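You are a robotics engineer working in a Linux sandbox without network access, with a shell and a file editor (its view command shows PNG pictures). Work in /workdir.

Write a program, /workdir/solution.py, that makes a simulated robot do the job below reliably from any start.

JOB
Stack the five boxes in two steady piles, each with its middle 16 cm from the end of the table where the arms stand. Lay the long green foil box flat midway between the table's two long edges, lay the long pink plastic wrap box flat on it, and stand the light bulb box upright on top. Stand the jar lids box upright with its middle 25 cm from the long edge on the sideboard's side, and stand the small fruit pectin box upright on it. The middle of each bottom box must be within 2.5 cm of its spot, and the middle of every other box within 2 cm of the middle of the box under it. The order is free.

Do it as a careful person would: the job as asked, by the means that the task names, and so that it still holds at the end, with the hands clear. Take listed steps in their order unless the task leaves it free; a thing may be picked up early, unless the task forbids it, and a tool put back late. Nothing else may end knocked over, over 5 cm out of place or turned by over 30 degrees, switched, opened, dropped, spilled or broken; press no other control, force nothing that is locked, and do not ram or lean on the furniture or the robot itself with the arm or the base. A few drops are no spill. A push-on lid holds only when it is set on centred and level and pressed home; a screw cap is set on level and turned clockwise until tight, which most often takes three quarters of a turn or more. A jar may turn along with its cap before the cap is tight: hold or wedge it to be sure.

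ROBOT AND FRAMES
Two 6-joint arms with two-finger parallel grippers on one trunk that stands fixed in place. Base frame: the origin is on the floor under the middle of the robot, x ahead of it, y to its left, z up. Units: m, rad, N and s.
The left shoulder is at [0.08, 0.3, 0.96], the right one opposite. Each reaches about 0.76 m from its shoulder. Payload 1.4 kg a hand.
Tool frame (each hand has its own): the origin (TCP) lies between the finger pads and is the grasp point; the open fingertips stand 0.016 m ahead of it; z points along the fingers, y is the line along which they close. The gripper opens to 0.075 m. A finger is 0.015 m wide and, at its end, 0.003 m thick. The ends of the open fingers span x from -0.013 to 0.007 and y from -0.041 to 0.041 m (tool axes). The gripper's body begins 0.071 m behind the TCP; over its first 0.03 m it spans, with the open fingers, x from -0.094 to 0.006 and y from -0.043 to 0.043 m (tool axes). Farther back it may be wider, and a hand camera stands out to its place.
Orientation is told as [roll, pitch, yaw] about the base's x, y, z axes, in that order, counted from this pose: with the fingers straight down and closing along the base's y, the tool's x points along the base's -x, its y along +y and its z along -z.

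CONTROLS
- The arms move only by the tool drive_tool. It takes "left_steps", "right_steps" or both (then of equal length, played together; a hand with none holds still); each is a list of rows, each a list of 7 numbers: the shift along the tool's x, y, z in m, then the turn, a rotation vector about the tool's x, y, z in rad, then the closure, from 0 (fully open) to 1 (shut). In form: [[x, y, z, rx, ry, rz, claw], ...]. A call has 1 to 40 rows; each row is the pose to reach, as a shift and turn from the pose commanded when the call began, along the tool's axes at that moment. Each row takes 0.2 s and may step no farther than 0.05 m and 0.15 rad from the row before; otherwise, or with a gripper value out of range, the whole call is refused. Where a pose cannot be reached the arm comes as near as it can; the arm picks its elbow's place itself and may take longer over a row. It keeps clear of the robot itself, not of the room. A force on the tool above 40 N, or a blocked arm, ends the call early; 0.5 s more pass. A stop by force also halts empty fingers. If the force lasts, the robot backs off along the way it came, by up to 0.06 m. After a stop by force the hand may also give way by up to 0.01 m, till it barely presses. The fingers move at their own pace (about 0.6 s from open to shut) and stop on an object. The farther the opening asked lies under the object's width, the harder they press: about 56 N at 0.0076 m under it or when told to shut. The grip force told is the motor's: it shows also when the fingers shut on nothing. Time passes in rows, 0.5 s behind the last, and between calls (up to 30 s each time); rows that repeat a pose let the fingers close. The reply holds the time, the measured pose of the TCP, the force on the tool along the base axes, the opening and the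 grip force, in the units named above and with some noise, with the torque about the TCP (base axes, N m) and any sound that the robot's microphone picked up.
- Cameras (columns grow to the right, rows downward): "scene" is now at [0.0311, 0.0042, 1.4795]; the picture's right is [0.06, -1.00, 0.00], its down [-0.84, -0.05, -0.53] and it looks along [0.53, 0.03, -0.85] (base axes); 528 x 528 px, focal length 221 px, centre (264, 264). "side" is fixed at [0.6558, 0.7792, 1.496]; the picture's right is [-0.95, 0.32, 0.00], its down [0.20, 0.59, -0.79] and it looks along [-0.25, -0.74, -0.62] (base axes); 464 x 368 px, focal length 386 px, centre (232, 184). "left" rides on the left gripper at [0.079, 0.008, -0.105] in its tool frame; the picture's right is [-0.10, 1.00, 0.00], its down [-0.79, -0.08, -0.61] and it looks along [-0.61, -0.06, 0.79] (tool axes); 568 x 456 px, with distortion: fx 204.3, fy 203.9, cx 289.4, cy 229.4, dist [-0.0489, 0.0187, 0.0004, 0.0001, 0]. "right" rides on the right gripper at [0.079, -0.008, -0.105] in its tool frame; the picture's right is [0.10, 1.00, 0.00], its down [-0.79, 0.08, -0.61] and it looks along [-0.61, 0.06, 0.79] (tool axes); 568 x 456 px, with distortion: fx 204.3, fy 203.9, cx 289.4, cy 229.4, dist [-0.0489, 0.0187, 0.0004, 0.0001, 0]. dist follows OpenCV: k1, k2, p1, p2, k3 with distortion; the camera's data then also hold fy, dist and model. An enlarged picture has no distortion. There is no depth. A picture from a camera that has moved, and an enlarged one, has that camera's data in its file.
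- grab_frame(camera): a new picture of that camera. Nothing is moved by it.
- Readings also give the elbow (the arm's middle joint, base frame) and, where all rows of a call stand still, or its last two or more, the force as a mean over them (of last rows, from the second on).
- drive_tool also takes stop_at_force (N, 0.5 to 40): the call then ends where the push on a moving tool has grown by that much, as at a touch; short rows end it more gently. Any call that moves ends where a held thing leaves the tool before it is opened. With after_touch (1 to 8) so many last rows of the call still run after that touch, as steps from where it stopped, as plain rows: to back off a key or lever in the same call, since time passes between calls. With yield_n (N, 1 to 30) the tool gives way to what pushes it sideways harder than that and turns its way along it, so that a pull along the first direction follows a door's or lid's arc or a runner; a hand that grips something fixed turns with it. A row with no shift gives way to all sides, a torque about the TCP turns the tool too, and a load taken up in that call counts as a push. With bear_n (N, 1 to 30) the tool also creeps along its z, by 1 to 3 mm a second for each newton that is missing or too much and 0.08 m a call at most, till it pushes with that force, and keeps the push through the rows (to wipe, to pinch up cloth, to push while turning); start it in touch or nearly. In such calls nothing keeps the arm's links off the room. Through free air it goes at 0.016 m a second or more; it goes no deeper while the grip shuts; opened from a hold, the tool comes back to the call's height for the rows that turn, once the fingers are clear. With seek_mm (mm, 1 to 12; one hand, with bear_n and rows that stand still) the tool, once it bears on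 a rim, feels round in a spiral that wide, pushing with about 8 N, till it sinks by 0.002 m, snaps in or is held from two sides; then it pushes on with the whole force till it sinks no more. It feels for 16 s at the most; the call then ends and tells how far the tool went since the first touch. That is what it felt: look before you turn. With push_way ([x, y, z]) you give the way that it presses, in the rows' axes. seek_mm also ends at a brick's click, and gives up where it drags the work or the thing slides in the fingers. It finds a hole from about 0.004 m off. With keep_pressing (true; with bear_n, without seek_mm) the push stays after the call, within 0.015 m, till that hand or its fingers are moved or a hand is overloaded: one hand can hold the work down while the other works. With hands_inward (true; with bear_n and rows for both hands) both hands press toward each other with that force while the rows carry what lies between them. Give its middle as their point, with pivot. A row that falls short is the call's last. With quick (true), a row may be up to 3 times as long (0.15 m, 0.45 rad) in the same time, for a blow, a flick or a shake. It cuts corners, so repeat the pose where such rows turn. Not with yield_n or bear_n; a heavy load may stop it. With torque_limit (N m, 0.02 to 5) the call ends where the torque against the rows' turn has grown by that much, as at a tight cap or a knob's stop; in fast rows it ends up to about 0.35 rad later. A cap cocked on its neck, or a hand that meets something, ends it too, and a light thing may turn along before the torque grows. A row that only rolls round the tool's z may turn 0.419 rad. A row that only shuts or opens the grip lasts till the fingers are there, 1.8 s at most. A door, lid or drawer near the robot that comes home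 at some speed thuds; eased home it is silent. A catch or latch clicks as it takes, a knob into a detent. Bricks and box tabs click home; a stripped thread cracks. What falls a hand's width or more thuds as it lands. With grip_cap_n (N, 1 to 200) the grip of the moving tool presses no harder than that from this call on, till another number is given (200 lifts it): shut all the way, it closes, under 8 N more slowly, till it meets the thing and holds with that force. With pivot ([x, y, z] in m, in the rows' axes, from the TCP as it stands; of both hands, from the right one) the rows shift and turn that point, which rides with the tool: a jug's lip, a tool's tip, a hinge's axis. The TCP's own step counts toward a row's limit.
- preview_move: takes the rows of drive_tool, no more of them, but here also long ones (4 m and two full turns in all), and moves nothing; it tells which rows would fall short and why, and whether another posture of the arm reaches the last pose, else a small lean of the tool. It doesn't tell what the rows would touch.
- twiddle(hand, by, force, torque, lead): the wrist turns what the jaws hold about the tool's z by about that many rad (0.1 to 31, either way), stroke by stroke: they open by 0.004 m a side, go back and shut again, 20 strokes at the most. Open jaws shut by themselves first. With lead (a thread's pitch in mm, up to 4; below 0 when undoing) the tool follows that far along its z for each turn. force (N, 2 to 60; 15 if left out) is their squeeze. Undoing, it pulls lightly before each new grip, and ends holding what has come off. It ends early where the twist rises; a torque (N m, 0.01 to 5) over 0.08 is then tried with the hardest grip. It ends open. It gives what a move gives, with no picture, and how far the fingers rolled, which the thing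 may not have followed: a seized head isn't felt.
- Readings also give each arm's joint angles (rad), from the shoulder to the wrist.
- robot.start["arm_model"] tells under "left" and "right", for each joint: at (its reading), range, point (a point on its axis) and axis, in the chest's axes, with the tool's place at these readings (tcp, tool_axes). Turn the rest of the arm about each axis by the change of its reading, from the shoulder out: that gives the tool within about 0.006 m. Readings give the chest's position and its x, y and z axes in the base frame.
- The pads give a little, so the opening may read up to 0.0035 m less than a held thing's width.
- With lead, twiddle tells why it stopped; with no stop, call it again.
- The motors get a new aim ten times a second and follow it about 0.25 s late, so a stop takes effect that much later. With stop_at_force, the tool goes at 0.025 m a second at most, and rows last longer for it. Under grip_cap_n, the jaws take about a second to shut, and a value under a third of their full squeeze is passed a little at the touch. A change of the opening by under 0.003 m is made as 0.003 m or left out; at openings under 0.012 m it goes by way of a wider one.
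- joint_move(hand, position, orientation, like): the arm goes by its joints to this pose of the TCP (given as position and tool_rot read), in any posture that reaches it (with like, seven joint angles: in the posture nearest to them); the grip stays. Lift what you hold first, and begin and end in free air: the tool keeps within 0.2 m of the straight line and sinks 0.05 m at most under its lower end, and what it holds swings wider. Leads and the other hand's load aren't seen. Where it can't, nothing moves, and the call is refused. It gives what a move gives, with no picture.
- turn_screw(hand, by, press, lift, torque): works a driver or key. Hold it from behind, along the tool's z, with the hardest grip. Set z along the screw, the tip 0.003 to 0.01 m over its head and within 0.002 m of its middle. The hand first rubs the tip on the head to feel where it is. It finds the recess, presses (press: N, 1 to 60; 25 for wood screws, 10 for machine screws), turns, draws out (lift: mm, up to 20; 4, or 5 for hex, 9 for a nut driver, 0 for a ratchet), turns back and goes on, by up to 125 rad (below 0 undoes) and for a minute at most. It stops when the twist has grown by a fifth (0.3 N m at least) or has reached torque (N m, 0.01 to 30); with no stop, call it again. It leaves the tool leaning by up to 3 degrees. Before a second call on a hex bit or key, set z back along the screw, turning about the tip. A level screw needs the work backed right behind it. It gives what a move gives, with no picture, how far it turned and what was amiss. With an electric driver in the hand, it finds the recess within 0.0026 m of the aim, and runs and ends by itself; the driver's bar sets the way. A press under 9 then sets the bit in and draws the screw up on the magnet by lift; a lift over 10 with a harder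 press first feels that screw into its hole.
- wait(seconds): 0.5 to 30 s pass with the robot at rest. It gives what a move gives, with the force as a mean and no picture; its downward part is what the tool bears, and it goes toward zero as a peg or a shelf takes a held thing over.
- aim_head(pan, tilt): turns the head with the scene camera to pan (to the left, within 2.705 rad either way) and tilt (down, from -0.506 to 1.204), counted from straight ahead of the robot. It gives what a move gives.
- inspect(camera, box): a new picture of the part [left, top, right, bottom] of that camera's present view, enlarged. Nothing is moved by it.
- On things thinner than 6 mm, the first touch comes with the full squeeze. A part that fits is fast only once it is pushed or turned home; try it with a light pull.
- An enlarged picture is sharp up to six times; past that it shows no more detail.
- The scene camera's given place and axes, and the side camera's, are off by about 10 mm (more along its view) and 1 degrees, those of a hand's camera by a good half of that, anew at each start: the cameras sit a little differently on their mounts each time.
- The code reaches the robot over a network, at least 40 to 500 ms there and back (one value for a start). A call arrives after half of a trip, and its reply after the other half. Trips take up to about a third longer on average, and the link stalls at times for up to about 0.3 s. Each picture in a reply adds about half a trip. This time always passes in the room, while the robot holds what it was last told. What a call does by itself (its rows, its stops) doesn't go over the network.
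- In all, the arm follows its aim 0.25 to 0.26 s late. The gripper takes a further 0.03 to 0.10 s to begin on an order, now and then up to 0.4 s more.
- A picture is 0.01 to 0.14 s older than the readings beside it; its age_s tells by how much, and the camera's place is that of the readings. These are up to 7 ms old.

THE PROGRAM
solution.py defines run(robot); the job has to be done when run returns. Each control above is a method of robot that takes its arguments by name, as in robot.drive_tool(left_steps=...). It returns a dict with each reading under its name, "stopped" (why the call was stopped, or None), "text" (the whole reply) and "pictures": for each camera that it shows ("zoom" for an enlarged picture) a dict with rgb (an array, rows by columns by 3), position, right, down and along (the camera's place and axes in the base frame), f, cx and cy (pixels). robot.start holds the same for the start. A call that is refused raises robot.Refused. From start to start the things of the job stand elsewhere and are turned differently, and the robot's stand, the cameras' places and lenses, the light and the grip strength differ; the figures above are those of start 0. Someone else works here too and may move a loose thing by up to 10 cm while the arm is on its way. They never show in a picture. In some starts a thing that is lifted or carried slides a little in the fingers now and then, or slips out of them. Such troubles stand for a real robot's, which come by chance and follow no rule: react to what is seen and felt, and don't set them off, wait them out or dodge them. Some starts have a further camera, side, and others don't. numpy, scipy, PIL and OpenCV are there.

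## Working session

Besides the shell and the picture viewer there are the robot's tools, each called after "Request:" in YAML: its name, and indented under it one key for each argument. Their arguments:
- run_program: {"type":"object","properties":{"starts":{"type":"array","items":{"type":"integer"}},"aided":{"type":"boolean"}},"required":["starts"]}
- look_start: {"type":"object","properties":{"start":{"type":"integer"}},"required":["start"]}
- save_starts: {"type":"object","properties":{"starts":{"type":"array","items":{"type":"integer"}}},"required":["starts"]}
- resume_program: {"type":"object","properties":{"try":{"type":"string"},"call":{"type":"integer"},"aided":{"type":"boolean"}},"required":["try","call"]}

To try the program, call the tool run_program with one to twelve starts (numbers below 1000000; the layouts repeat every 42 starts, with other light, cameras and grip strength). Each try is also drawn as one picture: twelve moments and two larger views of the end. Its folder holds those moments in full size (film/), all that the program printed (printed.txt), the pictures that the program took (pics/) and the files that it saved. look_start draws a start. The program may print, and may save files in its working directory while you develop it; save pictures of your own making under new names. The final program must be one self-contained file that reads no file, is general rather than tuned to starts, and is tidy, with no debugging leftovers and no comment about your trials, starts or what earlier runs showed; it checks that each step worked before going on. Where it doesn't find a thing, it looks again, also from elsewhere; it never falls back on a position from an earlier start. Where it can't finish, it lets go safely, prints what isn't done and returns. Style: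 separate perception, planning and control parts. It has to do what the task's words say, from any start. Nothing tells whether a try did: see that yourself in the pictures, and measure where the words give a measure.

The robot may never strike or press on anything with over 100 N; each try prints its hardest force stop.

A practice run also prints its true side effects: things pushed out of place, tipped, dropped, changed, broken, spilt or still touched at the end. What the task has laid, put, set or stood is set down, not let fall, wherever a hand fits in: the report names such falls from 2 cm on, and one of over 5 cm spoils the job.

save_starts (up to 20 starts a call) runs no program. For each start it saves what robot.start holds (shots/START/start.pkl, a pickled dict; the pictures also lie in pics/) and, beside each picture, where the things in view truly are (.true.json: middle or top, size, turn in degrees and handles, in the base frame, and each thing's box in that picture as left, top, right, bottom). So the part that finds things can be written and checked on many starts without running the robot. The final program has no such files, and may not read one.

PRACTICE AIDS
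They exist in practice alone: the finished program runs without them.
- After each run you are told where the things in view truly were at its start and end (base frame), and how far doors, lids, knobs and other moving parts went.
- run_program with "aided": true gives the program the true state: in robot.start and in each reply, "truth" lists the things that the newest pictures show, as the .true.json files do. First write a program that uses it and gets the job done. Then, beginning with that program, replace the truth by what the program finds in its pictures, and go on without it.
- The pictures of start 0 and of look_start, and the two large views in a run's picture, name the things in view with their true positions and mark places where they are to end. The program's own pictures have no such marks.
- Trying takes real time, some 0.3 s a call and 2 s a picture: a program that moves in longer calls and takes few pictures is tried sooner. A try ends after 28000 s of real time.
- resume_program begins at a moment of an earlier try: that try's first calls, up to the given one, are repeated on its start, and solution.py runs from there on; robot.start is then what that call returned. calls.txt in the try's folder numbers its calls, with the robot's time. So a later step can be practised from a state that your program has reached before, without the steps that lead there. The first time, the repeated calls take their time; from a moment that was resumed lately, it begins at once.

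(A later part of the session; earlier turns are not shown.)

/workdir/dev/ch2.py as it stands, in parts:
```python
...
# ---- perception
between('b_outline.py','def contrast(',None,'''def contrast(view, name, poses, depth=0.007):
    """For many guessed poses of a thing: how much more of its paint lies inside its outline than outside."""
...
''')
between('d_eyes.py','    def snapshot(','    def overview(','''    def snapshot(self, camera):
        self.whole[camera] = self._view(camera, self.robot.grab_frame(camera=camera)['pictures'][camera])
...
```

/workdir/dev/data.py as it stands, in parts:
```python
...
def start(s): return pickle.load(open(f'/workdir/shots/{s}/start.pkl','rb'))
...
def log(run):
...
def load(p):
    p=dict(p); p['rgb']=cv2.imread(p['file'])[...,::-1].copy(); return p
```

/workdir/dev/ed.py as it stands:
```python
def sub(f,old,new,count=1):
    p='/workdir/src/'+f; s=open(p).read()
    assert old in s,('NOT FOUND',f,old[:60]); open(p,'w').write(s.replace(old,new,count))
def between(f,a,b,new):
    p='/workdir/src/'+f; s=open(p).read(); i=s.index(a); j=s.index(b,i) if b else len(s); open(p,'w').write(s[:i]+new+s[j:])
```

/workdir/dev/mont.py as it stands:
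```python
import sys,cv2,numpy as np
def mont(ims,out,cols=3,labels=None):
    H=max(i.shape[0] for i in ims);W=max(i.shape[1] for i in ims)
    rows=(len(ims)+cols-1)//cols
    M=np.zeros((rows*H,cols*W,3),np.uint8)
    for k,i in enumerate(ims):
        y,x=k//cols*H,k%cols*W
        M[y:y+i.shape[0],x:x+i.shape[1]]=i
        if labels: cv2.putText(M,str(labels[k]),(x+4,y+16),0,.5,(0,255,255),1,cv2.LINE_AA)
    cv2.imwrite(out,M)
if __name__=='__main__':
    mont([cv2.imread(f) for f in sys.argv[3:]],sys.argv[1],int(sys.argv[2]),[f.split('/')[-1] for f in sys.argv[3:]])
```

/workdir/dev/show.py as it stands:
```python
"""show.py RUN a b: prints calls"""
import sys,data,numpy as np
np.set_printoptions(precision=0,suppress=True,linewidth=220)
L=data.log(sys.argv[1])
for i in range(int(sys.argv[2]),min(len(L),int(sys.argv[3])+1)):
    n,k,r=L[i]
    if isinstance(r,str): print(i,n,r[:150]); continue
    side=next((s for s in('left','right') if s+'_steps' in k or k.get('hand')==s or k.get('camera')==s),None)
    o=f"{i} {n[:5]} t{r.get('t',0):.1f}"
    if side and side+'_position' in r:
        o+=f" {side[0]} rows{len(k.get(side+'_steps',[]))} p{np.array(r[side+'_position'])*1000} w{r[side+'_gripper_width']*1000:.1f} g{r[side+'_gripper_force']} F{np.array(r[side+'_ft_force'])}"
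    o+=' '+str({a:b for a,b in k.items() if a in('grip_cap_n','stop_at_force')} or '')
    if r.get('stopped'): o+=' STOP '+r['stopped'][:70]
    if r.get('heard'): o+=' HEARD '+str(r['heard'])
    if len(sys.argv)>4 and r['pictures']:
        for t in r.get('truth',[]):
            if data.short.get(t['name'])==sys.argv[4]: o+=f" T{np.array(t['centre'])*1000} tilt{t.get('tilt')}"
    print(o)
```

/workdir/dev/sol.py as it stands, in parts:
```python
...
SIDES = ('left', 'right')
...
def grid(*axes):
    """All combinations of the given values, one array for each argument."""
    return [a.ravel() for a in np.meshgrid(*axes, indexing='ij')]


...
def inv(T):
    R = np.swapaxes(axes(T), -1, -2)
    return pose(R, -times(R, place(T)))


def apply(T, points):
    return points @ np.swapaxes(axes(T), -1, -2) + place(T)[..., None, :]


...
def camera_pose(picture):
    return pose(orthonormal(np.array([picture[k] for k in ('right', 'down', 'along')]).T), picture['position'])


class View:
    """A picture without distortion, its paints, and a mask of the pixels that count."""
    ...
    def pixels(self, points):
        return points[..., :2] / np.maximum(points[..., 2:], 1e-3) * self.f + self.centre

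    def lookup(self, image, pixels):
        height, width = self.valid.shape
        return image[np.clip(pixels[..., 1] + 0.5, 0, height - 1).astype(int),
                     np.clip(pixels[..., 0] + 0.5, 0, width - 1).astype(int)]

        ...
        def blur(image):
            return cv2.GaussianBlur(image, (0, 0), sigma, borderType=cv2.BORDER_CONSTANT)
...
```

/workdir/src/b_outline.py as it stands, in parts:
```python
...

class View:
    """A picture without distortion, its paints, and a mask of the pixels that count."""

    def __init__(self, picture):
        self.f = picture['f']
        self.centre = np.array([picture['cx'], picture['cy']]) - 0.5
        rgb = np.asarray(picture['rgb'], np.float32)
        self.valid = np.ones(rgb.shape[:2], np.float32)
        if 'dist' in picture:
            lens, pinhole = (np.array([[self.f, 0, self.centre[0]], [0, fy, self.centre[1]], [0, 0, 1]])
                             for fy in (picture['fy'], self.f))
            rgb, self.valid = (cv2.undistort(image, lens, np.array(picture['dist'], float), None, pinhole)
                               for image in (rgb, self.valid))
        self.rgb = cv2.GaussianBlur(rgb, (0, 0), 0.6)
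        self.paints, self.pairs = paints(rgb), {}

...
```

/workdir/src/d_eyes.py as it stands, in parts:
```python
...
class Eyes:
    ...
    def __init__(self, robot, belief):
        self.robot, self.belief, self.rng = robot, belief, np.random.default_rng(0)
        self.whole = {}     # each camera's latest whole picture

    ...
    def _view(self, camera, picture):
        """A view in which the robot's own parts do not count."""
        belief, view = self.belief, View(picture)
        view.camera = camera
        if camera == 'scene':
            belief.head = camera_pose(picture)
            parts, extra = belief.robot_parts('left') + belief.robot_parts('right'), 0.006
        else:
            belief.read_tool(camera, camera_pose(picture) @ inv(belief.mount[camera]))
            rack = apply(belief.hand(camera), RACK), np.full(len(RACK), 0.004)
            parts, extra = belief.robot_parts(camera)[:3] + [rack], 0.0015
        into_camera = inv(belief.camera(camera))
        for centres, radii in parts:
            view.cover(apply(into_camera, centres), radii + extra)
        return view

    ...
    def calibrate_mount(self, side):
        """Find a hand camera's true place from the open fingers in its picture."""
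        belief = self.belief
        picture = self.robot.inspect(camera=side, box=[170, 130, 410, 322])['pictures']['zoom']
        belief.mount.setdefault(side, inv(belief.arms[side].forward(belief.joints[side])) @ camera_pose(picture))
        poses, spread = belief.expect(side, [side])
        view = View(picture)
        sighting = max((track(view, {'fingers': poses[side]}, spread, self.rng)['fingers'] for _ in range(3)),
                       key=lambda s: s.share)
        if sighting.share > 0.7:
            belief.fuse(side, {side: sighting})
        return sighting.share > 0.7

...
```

View /workdir/v/m.png

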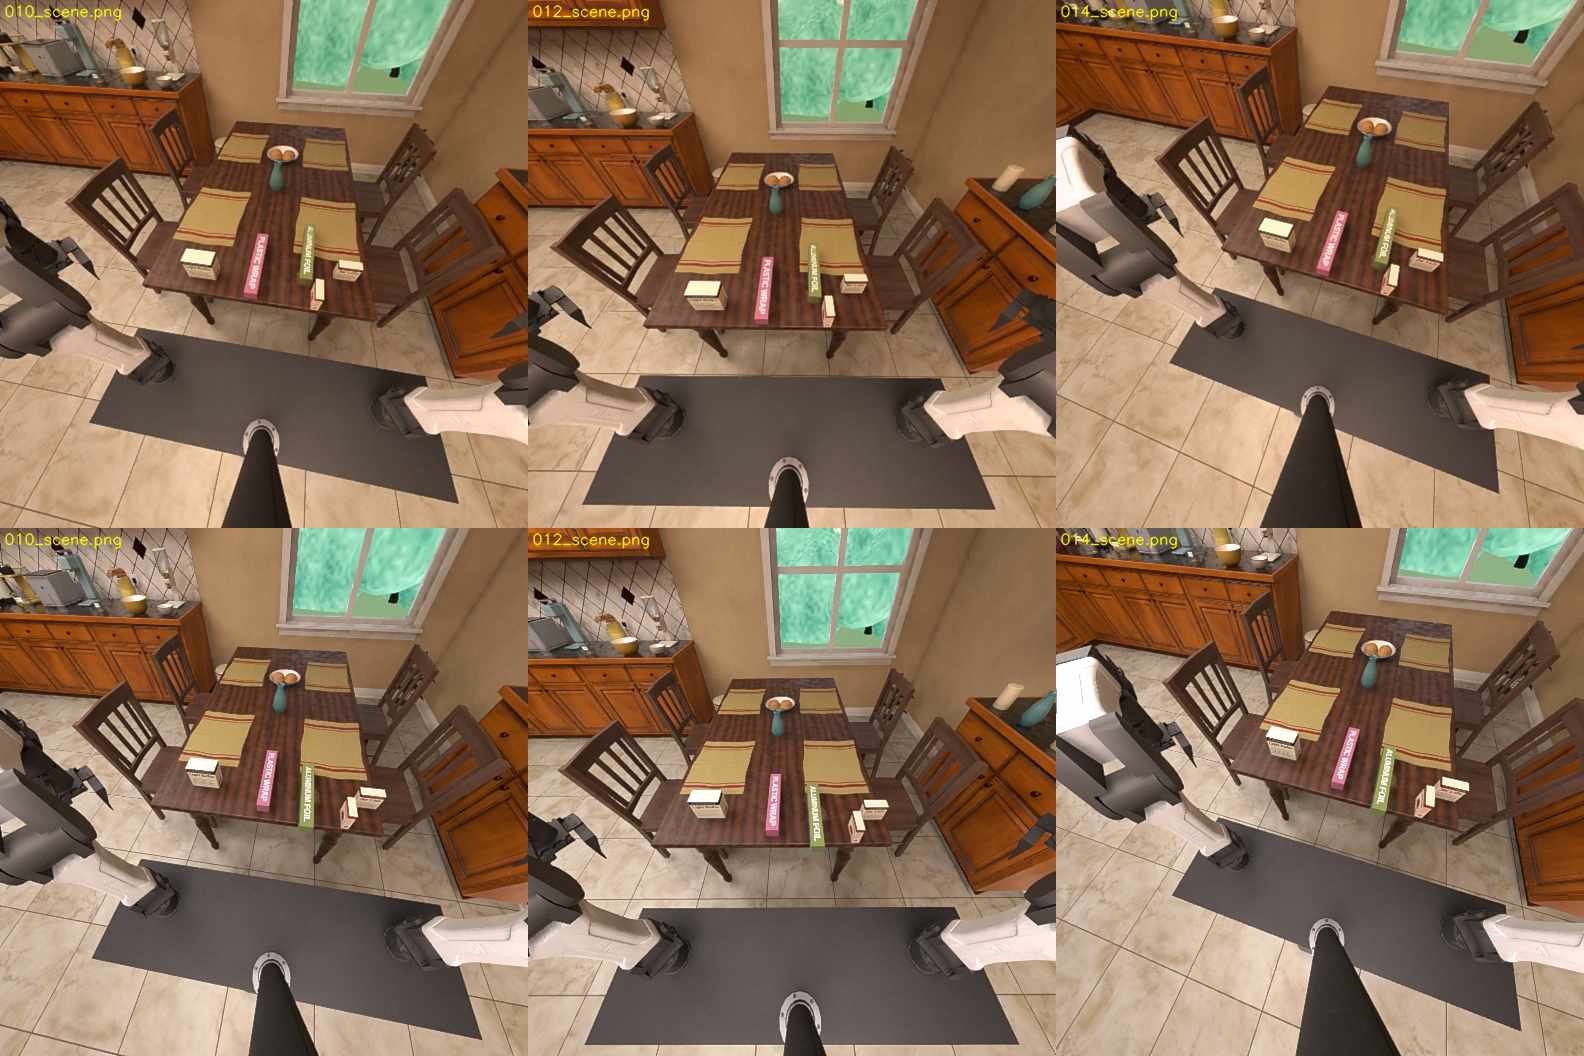

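```bash
cd /workdir/dev; export OMP_NUM_THREADS=1 OPENBLAS_NUM_THREADS=1; cat > w1.py <<'E'
import data,numpy as np,cv2,sol as S
from mont import mont
np.set_printoptions(precision=2,suppress=True,linewidth=200)
COL=np.array([[0,255,0],[255,0,255],[255,255,255],[0,70,140],[0,0,0]],float)
def show(P): return np.clip(P[...,:4]@COL[:4],0,255).astype(np.uint8)
if __name__=='__main__':
    ims=[]
    for run in ('013_start45','013_start59','013_start3'):
        L=data.log(run); p=data.load(L[8][2]['pictures']['scene']); ims.append(show(S.View(p).paints))
    mont(ims,'../v/m.png',3)
    R=[]
    for s in range(60):
        st=data.start(s); p=st['pictures']['scene']; v=S.View(p); cam=S.camera_pose(p)
        pts=np.stack(S.grid(np.linspace(.02,.12,6),np.r_[np.linspace(-.18,-.06,5),np.linspace(.06,.18,5)],(.89,)),1)
        c=np.log(np.median(v.lookup(v.rgb,v.pixels(S.apply(S.inv(cam),pts))),0)+6)
        g=np.log(v.rgb.reshape(-1,3).mean(0)+6)
        o=[c[0]-c[1],c[2]-c[1],c[1],g[0]-g[1],g[2]-g[1],g[1]]
        for h in S.SIDES:
            im=st['pictures'][h]['rgb'].astype(float); c=np.log(np.median(im[380:440,260:330].reshape(-1,3),0)+6); o+=[c[0]-c[1],c[2]-c[1],c[1]]
        R.append(o)
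    R=np.array(R)
    for s in np.argsort(R[:,0])[[0,1,2,10,20,30,40,50,54,55,56,57,58,59]]: print(s,R[s])
    print(R[45],R[59],R.mean(0),R.std(0),R.min(0),R.max(0),sep='\n'); print(np.corrcoef(R.T)[:6])
E
python3 w1.py
```

```text
9 [ 0.04 -0.09  4.34  0.11 -0.22  4.73  0.05 -0.11  4.03  0.15 -0.18  3.89]
49 [ 0.04 -0.09  4.46  0.14 -0.22  4.75  0.12 -0.14  4.01  0.1  -0.15  4.04]
54 [ 0.05 -0.11  4.28  0.15 -0.25  4.56  0.13 -0.13  3.89  0.15 -0.15  4.04]
56 [ 0.07 -0.08  4.37  0.15 -0.23  4.67  0.12 -0.11  3.87  0.16 -0.17  4.16]
8 [ 0.08 -0.1   4.32  0.17 -0.25  4.72  0.12 -0.13  3.87  0.11 -0.1   4.03]
34 [ 0.09 -0.09  4.43  0.16 -0.24  4.69  0.19 -0.18  3.76  0.15 -0.13  3.89]
36 [ 0.1  -0.07  4.26  0.19 -0.21  4.63  0.13 -0.12  3.95  0.11 -0.12  3.97]
47 [ 0.11 -0.11  4.24  0.19 -0.24  4.56  0.13 -0.15  3.76  0.14 -0.14  4.22]
26 [ 0.12 -0.11  4.36  0.19 -0.25  4.64  0.11 -0.15  3.58  0.15 -0.15  4.16]
2 [ 0.12 -0.1   4.46  0.21 -0.24  4.73  0.12 -0.13  3.89  0.07 -0.07  4.08]
17 [ 0.12 -0.13  4.46  0.18 -0.28  4.81  0.13 -0.12  3.95  0.12 -0.14  4.13]
58 [ 0.13 -0.11  4.39  0.18 -0.25  4.73  0.18 -0.16  3.71  0.14 -0.17  3.95]
42 [ 0.14 -0.13  4.55  0.2  -0.27  4.81  0.15 -0.13  3.87  0.15 -0.16  4.09]
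45 [ 0.16 -0.1   4.37  0.21 -0.25  4.76  0.14 -0.14  3.83  0.13 -0.13  3.89]
[ 0.16 -0.1   4.37  0.21 -0.25  4.76  0.14 -0.14  3.83  0.13 -0.13  3.89]
[ 0.09 -0.02  4.45  0.19 -0.18  4.8   0.15 -0.15  3.93  0.13 -0.17  4.08]
[ 0.09 -0.1   4.37  0.17 -0.24  4.7   0.14 -0.14  3.9   0.14 -0.15  4.04]
[0.02 0.02 0.07 0.02 0.02 0.07 0.03 0.02 0.13 0.04 0.03 0.11]
[ 0.04 -0.14  4.24  0.11 -0.28  4.56  0.05 -0.19  3.58  0.06 -0.28  3.76]
[ 0.16 -0.02  4.58  0.21 -0.18  4.89  0.2  -0.09  4.26  0.34 -0.07  4.23]
[[ 1.   -0.41  0.16  0.81 -0.42  0.07  0.06  0.01 -0.19 -0.12  0.17  0.18]
 [-0.41  1.    0.06 -0.21  0.91  0.15  0.08  0.09  0.    0.08 -0.06 -0.12]
 [ 0.16  0.06  1.   -0.01  0.07  0.79 -0.15  0.13 -0.03 -0.09  0.03  0.01]
 [ 0.81 -0.21 -0.01  1.   -0.2  -0.11  0.05  0.11 -0.02 -0.19  0.27  0.25]
 [-0.42  0.91  0.07 -0.2   1.    0.13 -0.05  0.13  0.02  0.06 -0.08 -0.08]
 [ 0.07  0.15  0.79 -0.11  0.13  1.   -0.14  0.27  0.05 -0.04  0.01  0.02]]
```

View /workdir/v/m.png

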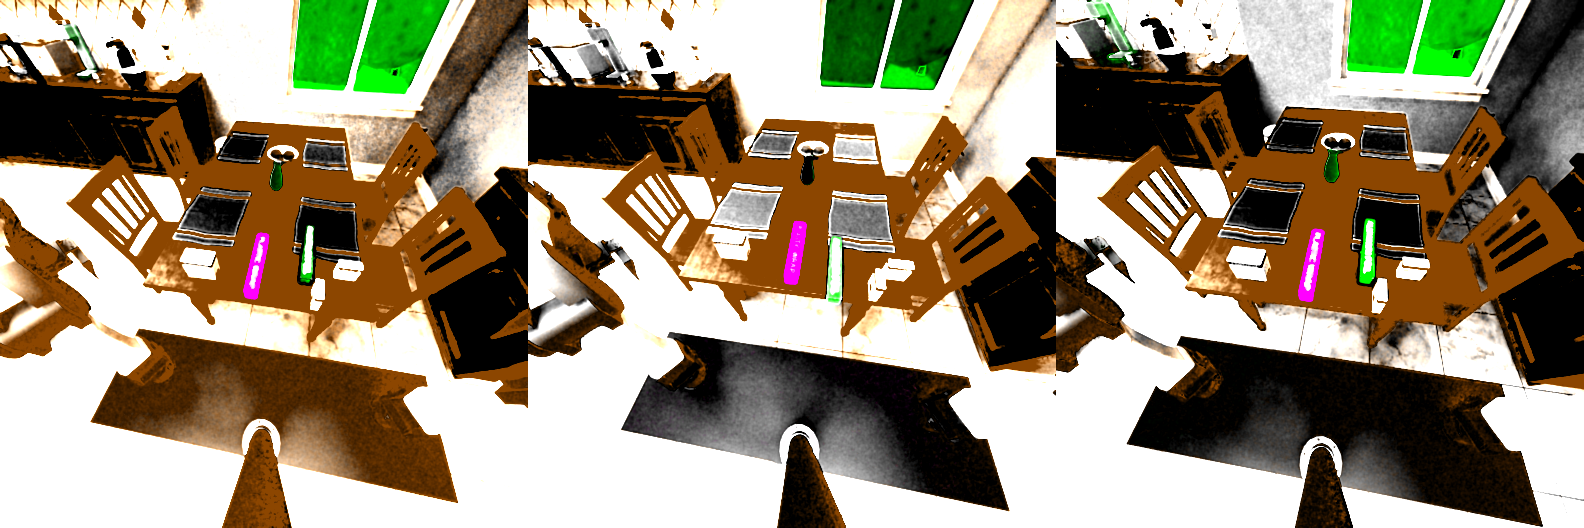

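```bash
cd /workdir/dev; export OMP_NUM_THREADS=1 OPENBLAS_NUM_THREADS=1; cat > w2.py <<'E'
import data,numpy as np,cv2,sol as S,pickle
from mont import mont
np.set_printoptions(precision=3,suppress=True,linewidth=200)
def chroma(c): c=np.log(c+6); return np.stack([c[...,0]-c[...,1],c[...,2]-c[...,1],c[...,1]],-1)
st=[data.start(s) for s in range(60)]
for h in S.SIDES:
    A=np.array([cv2.blur(x['pictures'][h]['rgb'].astype(np.float32),(9,9)) for x in st])[:,::4,::4]
    C=chroma(A); sd=C.std(0)
    mont([np.clip(A.mean(0)[...,::-1],0,255).astype(np.uint8).repeat(4,0).repeat(4,1)]+[np.dstack([np.clip(sd[...,k]*g,0,255)]*3).astype(np.uint8).repeat(4,0).repeat(4,1) for k,g in((0,3000),(1,3000),(2,1000))],f'/tmp/w_{h}.png',4)
    regs={'body':(380,440,260,330),'wide':(300,400,230,370),'all':(0,456,0,568),'top':(0,60,100,470),'low':(330,456,0,150),'lowr':(330,456,420,568)}
    V={k:chroma(np.median(A[:,a//4:b//4,c//4:d//4].reshape(60,-1,3),1)) for k,(a,b,c,d) in regs.items()}
    V['mean']=chroma(A.reshape(60,-1,3).mean(1))
    for k,v in V.items(): print(h,k,v.mean(0),v.std(0),'vs mean',(v-V['mean']).std(0))
mont([cv2.imread(f'/tmp/w_{h}.png') for h in S.SIDES],'../v/m.png',1)
im=cv2.imread('../v/m.png'); cv2.imwrite('../v/m.png',cv2.resize(im,None,fx=.6,fy=.6))
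E
python3 w2.py
```

```text
left body [ 0.137 -0.141  3.911] [0.026 0.019 0.135] vs mean [0.018 0.012 0.071]
left wide [ 0.15  -0.177  4.02 ] [0.044 0.035 0.152] vs mean [0.038 0.032 0.099]
left all [ 0.304 -0.29   4.497] [0.039 0.035 0.099] vs mean [0.021 0.023 0.042]
left top [ 0.126 -0.197  5.034] [0.044 0.041 0.163] vs mean [0.028 0.03  0.151]
left low [ 0.255 -0.409  4.6  ] [0.024 0.039 0.132] vs mean [0.028 0.03  0.078]
left lowr [ 0.505 -0.679  4.22 ] [0.051 0.062 0.124] vs mean [0.052 0.057 0.068]
left mean [ 0.211 -0.259  4.637] [0.029 0.02  0.09 ] vs mean [0. 0. 0.]
right body [ 0.137 -0.149  4.037] [0.037 0.028 0.106] vs mean [0.016 0.016 0.063]
right wide [ 0.14  -0.177  4.107] [0.039 0.03  0.104] vs mean [0.019 0.025 0.063]
right all [ 0.353 -0.278  4.449] [0.072 0.043 0.103] vs mean [0.054 0.026 0.045]
right top [ 0.136 -0.222  4.964] [0.039 0.06  0.194] vs mean [0.012 0.044 0.18 ]
right low [ 0.329 -0.359  4.459] [0.063 0.047 0.193] vs mean [0.054 0.046 0.182]
right lowr [ 0.482 -0.503  4.431] [0.052 0.134 0.101] vs mean [0.052 0.141 0.067]
right mean [ 0.227 -0.284  4.648] [0.036 0.028 0.084] vs mean [0. 0. 0.]
```

View /workdir/v/m.png

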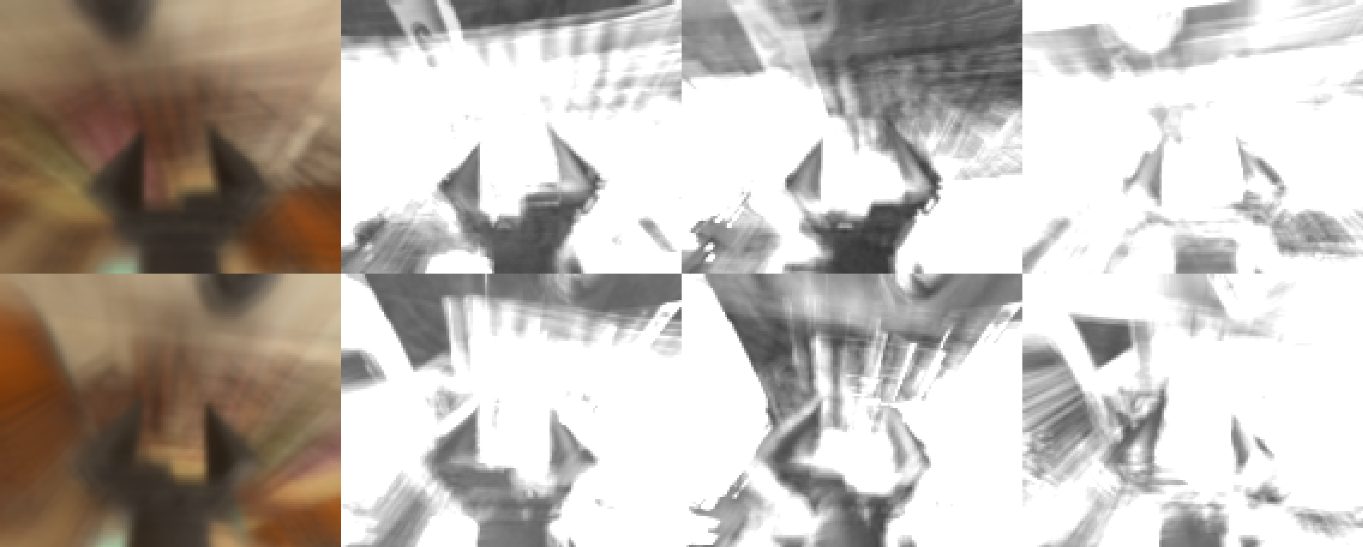

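```bash
cd /workdir/dev; export OMP_NUM_THREADS=1 OPENBLAS_NUM_THREADS=1; cat > w3.py <<'E'
import data,numpy as np,cv2,sol as S,pickle
from mont import mont
np.set_printoptions(precision=3,suppress=True,linewidth=200)
def chroma(c): c=np.log(c+6); return np.stack([c[...,0]-c[...,1],c[...,2]-c[...,1],c[...,1]],-1)
st=[data.start(s) for s in range(60)]
ims=[];lab=[]
for h in S.SIDES:
    C=np.array([np.median(x['pictures'][h]['rgb'][385:440,265:315].reshape(-1,3),0) for x in st]); V=chroma(C)
    print(h,np.median(C,0),np.sort(V[:,0])[[0,1,2,-3,-2,-1]],np.sort(V[:,1])[[0,1,2,-3,-2,-1]])
    for s in (V[:,0].argmax(),V[:,0].argmin(),V[:,1].argmax()): ims.append(cv2.resize(st[s]['pictures'][h]['rgb'][...,::-1],None,fx=.7,fy=.7)); lab.append(f'{h} {s}')
mont(ims,'../v/m.png',3,lab)
E
python3 w3.py; grep -n "find\|==" ../v/r19.txt | cut -c1-200 | head -50
```

```text
left [51. 43. 37.] [0.051 0.092 0.095 0.189 0.19  0.197] [-0.191 -0.187 -0.182 -0.108 -0.107 -0.103]
right [59. 50. 42.] [0.05  0.063 0.086 0.179 0.197 0.366] [-0.265 -0.204 -0.197 -0.113 -0.102 -0.07 ]
```

View /workdir/v/m.png

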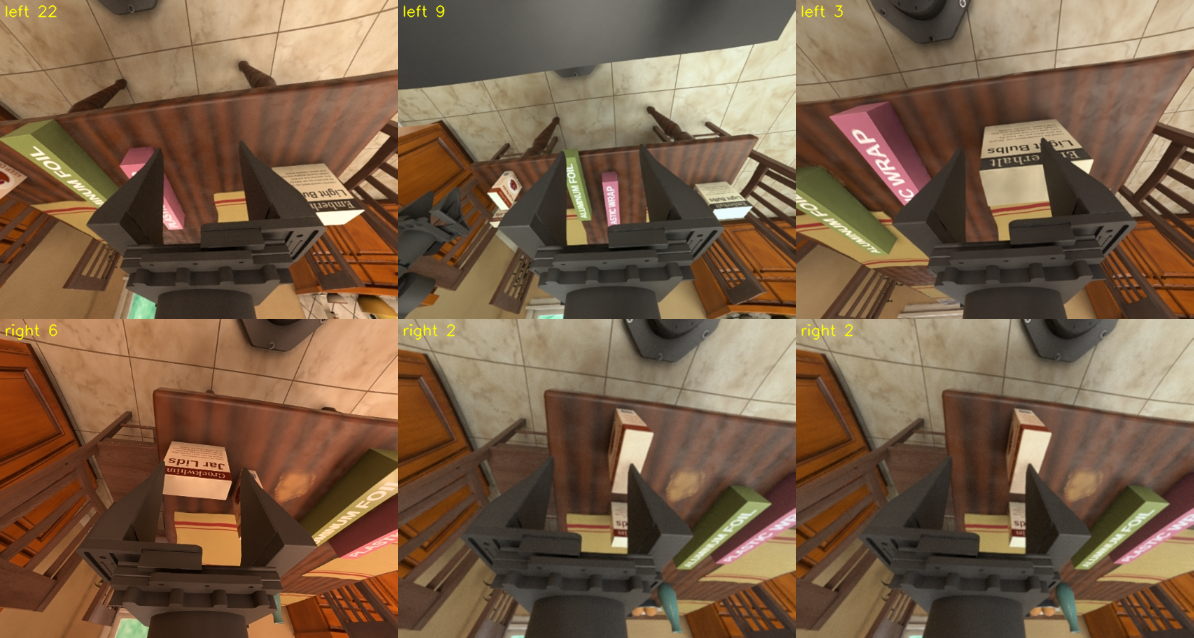

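```bash
cd /workdir/dev; export OMP_NUM_THREADS=1 OPENBLAS_NUM_THREADS=1; cat > ch3.py <<'E'
from ed import *
sub('b_outline.py','''class View:
    """A picture without distortion, its paints, and a mask of the pixels that count."""

    def __init__(self, picture):
        self.f = picture['f']
        self.centre = np.array([picture['cx'], picture['cy']]) - 0.5
        rgb = np.asarray(picture['rgb'], np.float32)
''','''def white_balance(camera, picture):
    """Gains that undo a camera's colour cast, from the robot's own grey in its picture: shelf or wrist."""
    view = View(picture)
    if camera == 'scene':
        shelf = np.stack(grid(np.linspace(0.02, 0.12, 10), np.linspace(-0.18, 0.18, 30), (0.89,)), axis=1)
        pixels, usual = view.pixels(apply(inv(camera_pose(picture)), shelf)), (80.5, 73.0, 65.5)
    else:
        pixels, usual = view.centre + np.stack(grid(range(-25, 26, 2), range(160, 211, 2)), axis=1), (55.0, 46.5, 39.5)
    gains = usual / np.maximum(np.median(view.lookup(view.rgb, pixels), axis=0), 1)
    return np.clip(gains / gains[1], 0.6, 1.6) * np.clip(gains[1] ** 0.5, 0.75, 1.35)


class View:
    """A picture without distortion or colour cast, its paints, and a mask of the pixels that count."""

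    def __init__(self, picture, gains=np.ones(3)):
        self.f = picture['f']
        self.centre = np.array([picture['cx'], picture['cy']]) - 0.5
        rgb = np.minimum(picture['rgb'] * gains, 255 * gains.min()).astype(np.float32)
''')
sub('d_eyes.py','''        self.whole = {}''','''        self.gains = {camera: white_balance(camera, robot.start['pictures'][camera]) for camera in ('scene', *SIDES)}
        self.whole = {}''')
sub('d_eyes.py','belief, view = self.belief, View(picture)','belief, view = self.belief, View(picture, self.gains[camera])')
sub('d_eyes.py','        view = View(picture)\n','        view = View(picture, self.gains[side])\n')
E
python3 ch3.py; cd ..; dev/build.sh; cd dev; python3 replay.py 013_start45 -m sol;  python3 replay.py 013_start59 -m sol; cat ../v/r19.txt | cut -c1-200 | grep -n "find\|==\|Err\|Trace"; tail -5 ../v/r19.txt
```

```text
s_963367de
8 s t701/60
DIVERGED 9 aim_head inspect
8 s t704/68
DIVERGED 9 aim_head inspect
```

View /workdir/runs/013_start19/film.png

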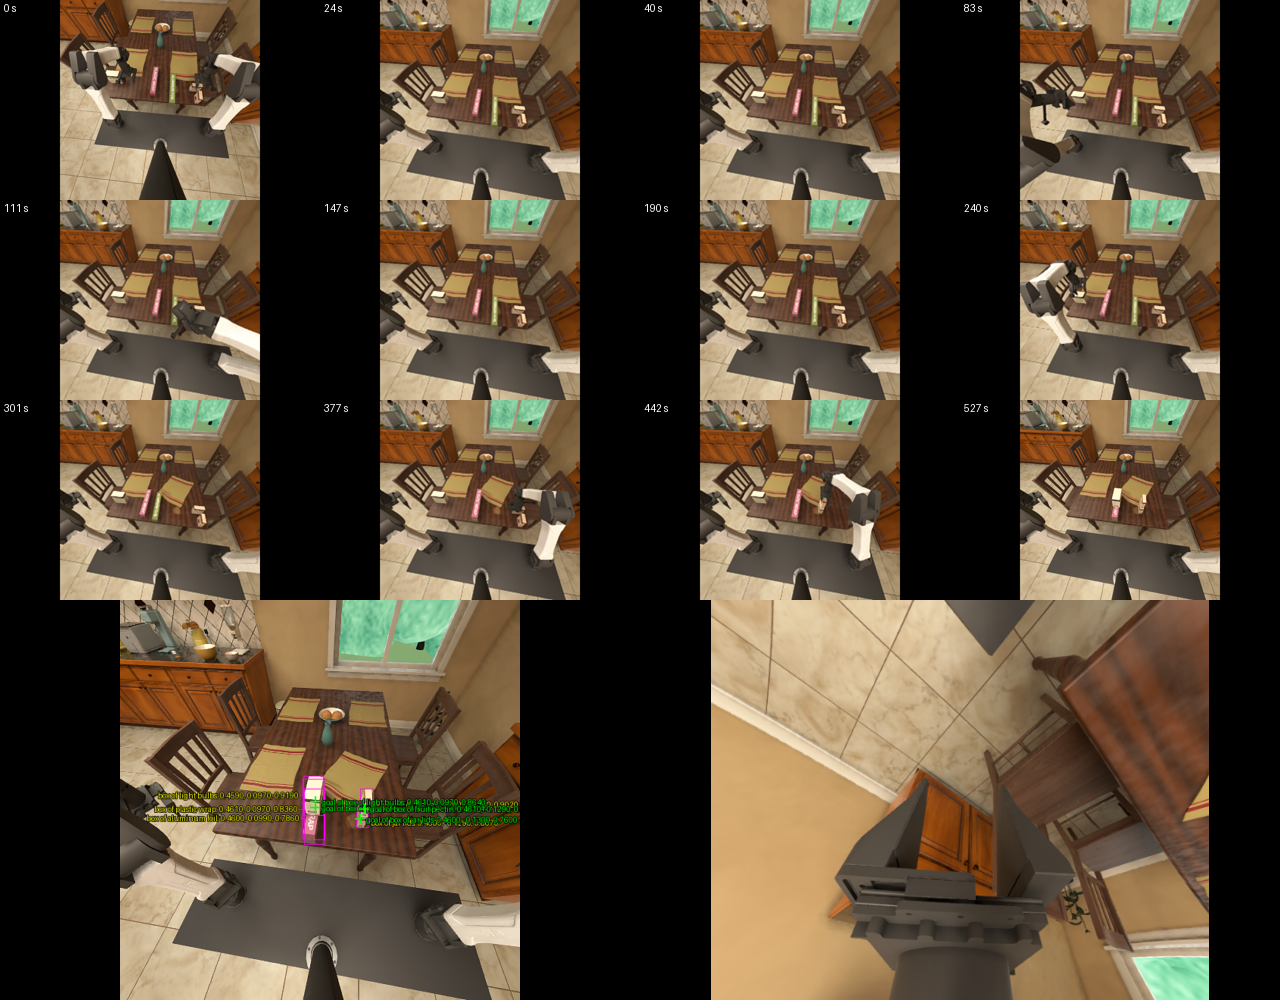

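```bash
cd /workdir; export OMP_NUM_THREADS=1 OPENBLAS_NUM_THREADS=1; python3 dev/replay.py 013_start22 > v/r22.txt 2>&1 & python3 dev/replay.py 013_start19 0 150 > v/r19.txt 2>&1; wait; cut -c1-220 v/r19.txt; tail -4 v/r22.txt
```

```text
8 s t797/55
9 s t1207/65
10 s t1207/64
15 find scene ['foil', 'wrap', 'lids', 'pectin', 'bulbs'] (False,) [] -> {'foil': array([427., -69., 786.]), 'lids': array([ 447., -282.,  805.]), 'pectin': array([ 345., -297.,  810.]), 'bulbs': array([472., 492., 817.]
19 find scene ['wrap'] (True,) [] -> {}
20 find scene ['wrap'] (False,) [] -> {}
22 find scene ['wrap'] (False,) [] -> {}
25 find scene ['wrap'] (True,) [] -> {}
26 find scene ['wrap'] (False,) [] -> {}
28 find scene ['wrap'] (False,) [] -> {}
31 find scene ['wrap'] (True,) [] -> {}
33 find scene ['wrap'] (False,) [] -> {}
34 find scene ['wrap'] (False,) [] -> {}
34 find scene ['wrap'] (True,) [] -> {}
34 find scene ['wrap'] (False,) [] -> {}
38 l p116/100 l181/99 f356/96
40 l p324/100 b612/100 l198/100 f453/92
42 l p257/70 l178/79 f531/87
44 l p212/99 l163/100 f349/89
49 r p458/86 b140/79 l310/94 f296/81
51 r p478/100 l321/98 f196/100
53 r p459/87 b129/90 l257/100 f434/90
55 r p576/100 l370/100 f365/100
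58 s t1124/72 p231/98 b308/99 l234/98 f170/96
59 find scene ['wrap'] (False,) [] -> {}
62 find scene ['wrap'] (True,) [] -> {}
63 find scene ['wrap'] (False,) [] -> {}
65 find scene ['wrap'] (False,) [] -> {}
68 find scene ['wrap'] (True,) [] -> {}
69 find scene ['wrap'] (False,) [] -> {}
71 find scene ['wrap'] (False,) [] -> {}
74 find scene ['wrap'] (True,) [] -> {}
75 find scene ['wrap'] (False,) [] -> {}
76 find scene ['wrap'] (False,) [] -> {}
76 find scene ['wrap'] (True,) [] -> {}
76 find scene ['wrap'] (False,) [] -> {}
79 find left ['wrap'] (False,) [] -> {}
79 find left ['wrap'] (True,) [] -> {}
79 find left ['wrap'] (False,) [] -> {}
82 find left ['wrap'] (False,) [] -> {'wrap': array([503., 112., 785.])}
== 85 wrap left tilt 5 off 0 open 75 cost 0.2 from [503. 112. 785.] to [477. 225. 785.]
89 l f523/99 w562/100
92 l f494/99 w600/100
92 s f657/92 w299/96
95 feel miss [ 0. -1.  3.] 0.2deg F [ 3. -1.  1.]
96 l f411/94 w467/96
101 l f437/95 w*287/99[-12.   6.   2.]t0/0
101 s f648/96 w*255/97[-11.   5.   2.]t0/0
104 l b110/82 f205/95 w*286/99[-12.   5.   1.]t0/0
104 s w*250/100[-12.   4.   0.]t0/0
107 l b97/86 f176/94 w*286/99[-13.   4.  -0.]t0/0
108 feel miss [1. 0. 7.] 0.3deg F [1. 0. 2.] gap 2.7
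111 l b57/75 f172/88 w*286/99[-13.   4.  -1.]t0/0
111 s w*250/100[-12.   4.  -1.]t0/0
114 l b58/87 f167/94 w394/93
119 s t1127/73 p232/100 b309/94 l235/96 f171/98 w254/92
120 s b278/100 w844/98
== 120 foil left tilt 15 off 0 open 75 cost 0.3 from [426. -69. 786.] to [449. 104. 785.]
124 l p240/100 l545/100 f528/100 w317/82
127 l p106/100 l592/100 f542/100 w260/77
127 s p503/100 l511/100 f248/100
129 feel miss [ 1.  0. -3.] 0.4deg F [-5.  6.  0.]
130 l l381/100 f382/100 w205/66
135 l l428/100 w223/81 f*297/99[-8.  4. -1.]t1/1
135 s p494/100 l501/100 w64/95 f*234/100[-7.  3. -1.]t1/1
138 l w454/94 f*290/99[-9.  4. -2.]t1/1
138 s w267/97 f*233/97[-9.  4. -3.]t1/1
141 l w436/74 f*300/99[-10.   4.  -3.]t0/0
143 feel miss [ 2. -1.  6.] 0.8deg F [-4.  0.  2.] gap 2.4
147 l w410/79 f*296/100[-10.   4.  -3.]t1/1
147 s w241/98 f*226/65[-9.  4. -3.]t1/1
150 l w364/98 f367/100
155 s t1155/74 p231/100 b309/96 l235/96 w254/94 f161/97
156 s w814/69 f840/98
== 156 wrap left tilt 0 off 0 open 70 cost 0.6 from [478. 224. 783.] to [451. 103. 834.]
159 l b332/79 w575/100 f520/99
162 l b209/76 w583/100 f510/99
162 s w327/98 f618/94
166 feel miss [ 0. -2.  3.] 0.2deg F [1. 1. 1.]
167 l b65/55 w438/97 f460/99
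172 l b142/76 f509/100 w*298/100[-13.   4.  -2.]t1/0
172 s f610/87 w*270/100[-12.   4.  -2.]t0/0
175 l l72/100 w*309/100[-11.   3.  -1.]t1/1
175 s f218/58 w*267/71[-10.   3.  -1.]t1/1
177 l w*309/100[-9.  4. -1.]t0/0
178 feel miss [ 2. -1.  5.] 0.7deg F [ 8. -4.  1.] gap 0.7
182 l w*309/100[-9.  4. -3.]t1/1
182 s f198/65 w*264/72[-10.   4.  -3.]t1/1
185 l w467/97
190 s t1155/71 p232/100 b309/93 l235/96 w169/100
191 s f437/90 w878/88
== 191 lids right tilt 0 off 0 open 55 cost 0.6 from [ 447. -282.  804.] to [ 453. -126.  805.]
195 r p501/65 l346/92 f70/100
198 r p625/73 l419/99
198 s p645/100 l388/100
199 feel miss [-1.  1. -1.] 0.2deg F [-1.  1.  2.]
200 r p777/68 l449/73
205 r p825/69 l*323/100[-5.  5. -2.]t0/0
205 s p621/100 l*254/100[-4.  5. -1.]t0/0
208 r p127/100 f265/98 w321/91 l*334/100[-7.  3. -3.]t0/1
208 s p318/100 f102/29[-10.   4.  -1.]t1/0 w108/57 l*194/100[-6.  3. -2.]t0/1
210 r p98/100 f256/97 w304/63 l*334/100[-7.  3. -3.]t0/0
211 feel miss [0. 1. 8.] 0.3deg F [-4. -2.  2.] gap 4.0
214 r p91/100 f251/98 w297/98 l*331/100[-7.  4. -4.]t0/0
214 s p207/100 f121/37[-10.   4.  -2.]t1/1 w121/57 l*185/100[-7.  4. -3.]t1/0
217 r p91/100 f251/98 w305/100 l474/83
222 s t1169/69 p231/100 b309/94 w169/100 l214/95
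223 s f431/87 w878/75
224 s p101/100 l890/100
== 224 pectin right tilt 10 off 0 open 58 cost 0.8 from [ 345. -297.  809.] to [ 453. -125.  897.]
227 r p305/100 f177/91 w289/87 l329/92
230 r p368/100 f151/89 w242/73 l331/96
230 s p439/100 l188/100
231 feel miss [-2.  1. -1.] 0.4deg F [0. 0. 2.]
232 r p466/64 f98/100 w184/95 l433/93
237 r f122/100 w200/95 l473/96 p*280/100[-4.  2. -3.]t0/0
237 s l168/100 p*306/100[-4.  2. -3.]t0/0
240 r f187/96 w265/95 l418/88 p*280/100[-5.  3. -3.]t1/0
240 s l585/100 p*176/100[-5.  3. -3.]t1/0
243 r f269/99 w495/95 l216/100 p*276/96[-6.  4. -3.]t1/0
243 s f216/24[-10.   4.  -1.]t1/1 w252/62 l447/98 p*131/81[-6.  4. -3.]t1/0
245 r f304/100 w455/95 l220/100 p*268/92[-6.  3. -4.]t1/1
248 feel miss [1. 1. 5.] 0.5deg F [4. 2. 2.] gap 0.8
252 r f293/100 w437/95 l260/100 p*247/91[-7.  5. -1.]t4/2
252 s f199/22[-10.   4.  -2.]t1/1 w226/32[-9.  5. -3.]t1/1 l380/100 p*140/69[-6.  5. -2.]t4/2
255 r f292/100 w447/95 l263/100 p427/75
259 s t1169/70 b309/95 w169/100 l175/98 p212/86
260 s f432/87 w879/71
261 s l725/100 p881/93
== 261 bulbs left tilt 15 off 0 open 75 cost 1.9 from [472. 492. 816.] to [451. 102. 916.]
264 l b508/90
267 l b604/98
267 s b660/100
269 feel miss [-1.  1. -1.] 0.4deg F [-2. -2.  2.]
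270 l b577/97
275 l b*648/34[-16.   5.  -3.]t1/1
275 s b*409/100[-16.   5.  -3.]t0/1
278 l f154/100 w382/100 b*562/48[-12.   3.  -4.]t1/0
278 s f296/41[-10.   4.  -1.]t1/1 w596/67 l183/97 b*202/96[-12.   4.  -3.]t0/0
281 l w177/100 l470/98 p498/84 b*561/12[-10.   5.  -3.]t0/0
281 s f246/26[-10.   4.  -1.]t1/1 w326/60 l337/98 p410/89 b*176/90[-10.   4.  -3.]t0/0
281 find scene ['foil'] (False,) ['near'] -> {}
281 find scene ['foil'] (True,) ['near'] -> {}
283 l w149/100 l517/100 p394/72 b*561/12[-10.   5.  -3.]t0/1
285 l w149/100 l517/100 p394/68 b*561/12[-10.   5.  -3.]t0/1
285 s f284/71 w298/72 l333/100 p119/72 b*215/95[-10.   4.  -3.]t0/1
287 feel miss [-0. -0.  4.] 0.2deg F [ 7. -4.  4.] gap 0.2
291 l w152/100 l513/100 p382/63 b*499/98[-10.   4.  -3.]t1/1
291 s f179/44[-10.   4.  -1.]t1/1 w242/63 l358/96 p435/92 b*177/95[-10.   4.  -3.]t1/1
294 l w152/100 l513/100 p382/67 b511/100
298 s t1210/71 w83/83 l175/98 p212/82 b336/92
299 s f289/96 w443/81 b1077/96
Both piles stand.
215 s t1140/78 b303/89 f143/79 w264/70 l175/89 p206/82
216 s f446/76 w841/91
217 s l538/97 p744/79
Not in place: bulbs.
```

```bash
cd /workdir/dev; cat > pics.py <<'E'
"""pics.py RUN call,call [cols] [scale]: raw pictures of these calls"""
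import sys,data,cv2
from mont import mont
L=data.log(sys.argv[1]); ims=[]; lab=[]
f=float(sys.argv[4]) if len(sys.argv)>4 else 1
for i in map(int,sys.argv[2].split(',')):
    for c,p in L[i][2]['pictures'].items(): ims.append(cv2.resize(cv2.imread(p['file']),None,fx=f,fy=f,interpolation=cv2.INTER_AREA)); lab.append(i)
mont(ims,'/workdir/v/m.png',int(sys.argv[3]) if len(sys.argv)>3 else 3,lab)
E
python3 pics.py 013_start19 127,134,135,137,138,155 3; python3 show.py 013_start19 127 148 foil
```

```text
127 inspe t0.0  T[434. -73. 786.] tilt1
128 drive t260.9 l rows4 p[418. -83. 850.] w74.7 g0.0 F[-5.  5. -1.] 
129 drive t264.1 l rows11 p[433. -83. 794.] w74.7 g0.0 F[-5.  6.  0.] {'stop_at_force': 18}
130 grab_ t0.0  T[434. -73. 786.] tilt1
131 drive t267.9 l rows3 p[433. -83. 795.] w49.6 g7.4 F[-2.  3.  0.] {'grip_cap_n': 7}
132 drive t269.0 l rows3 p[433. -83. 795.] w49.0 g30.8 F[-2.  2.  1.] {'grip_cap_n': 35}
133 drive t271.5 l rows9 p[434. -83. 815.] w49.0 g30.2 F[ 1. -2. -4.] 
134 grab_ t0.0  T[434. -73. 804.] tilt1
135 inspe t0.0  T[434. -73. 804.] tilt1
136 drive t276.0 l rows14 p[461.  91. 814.] w49.0 g30.1 F[ 8. -5. -4.] 
137 grab_ t0.0  T[459.  96. 808.] tilt1
138 inspe t0.0  T[459.  96. 808.] tilt1
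139 drive t279.1 l rows6 p[461.  92. 805.] w49.0 g30.3 F[ 1. -0.  0.] 
140 drive t280.3 l rows3 p[461.  92. 804.] w49.0 g30.6 F[-1. -1. -0.] 
141 grab_ t0.0  T[459.  97. 798.] tilt0
142 drive t282.3 l rows3 p[461.  93. 802.] w49.0 g30.9 F[ 0. -1. -1.] 
143 drive t284.0 l rows5 p[462.  92. 792.] w49.0 g30.5 F[-4.  0.  2.] {'stop_at_force': 18}
144 drive t285.0 l rows2 p[462.  93. 791.] w49.0 g30.8 F[-5.  0.  5.] 
145 drive t286.0 l rows2 p[462.  92. 791.] w49.0 g30.6 F[-4.  1.  7.] 
146 grab_ t0.0  T[460.  98. 786.] tilt1
147 inspe t0.0  T[460.  98. 786.] tilt1
148 drive t288.2 l rows2 p[462.  92. 792.] w49.0 g30.5 F[-2.  1.  2.] 
```

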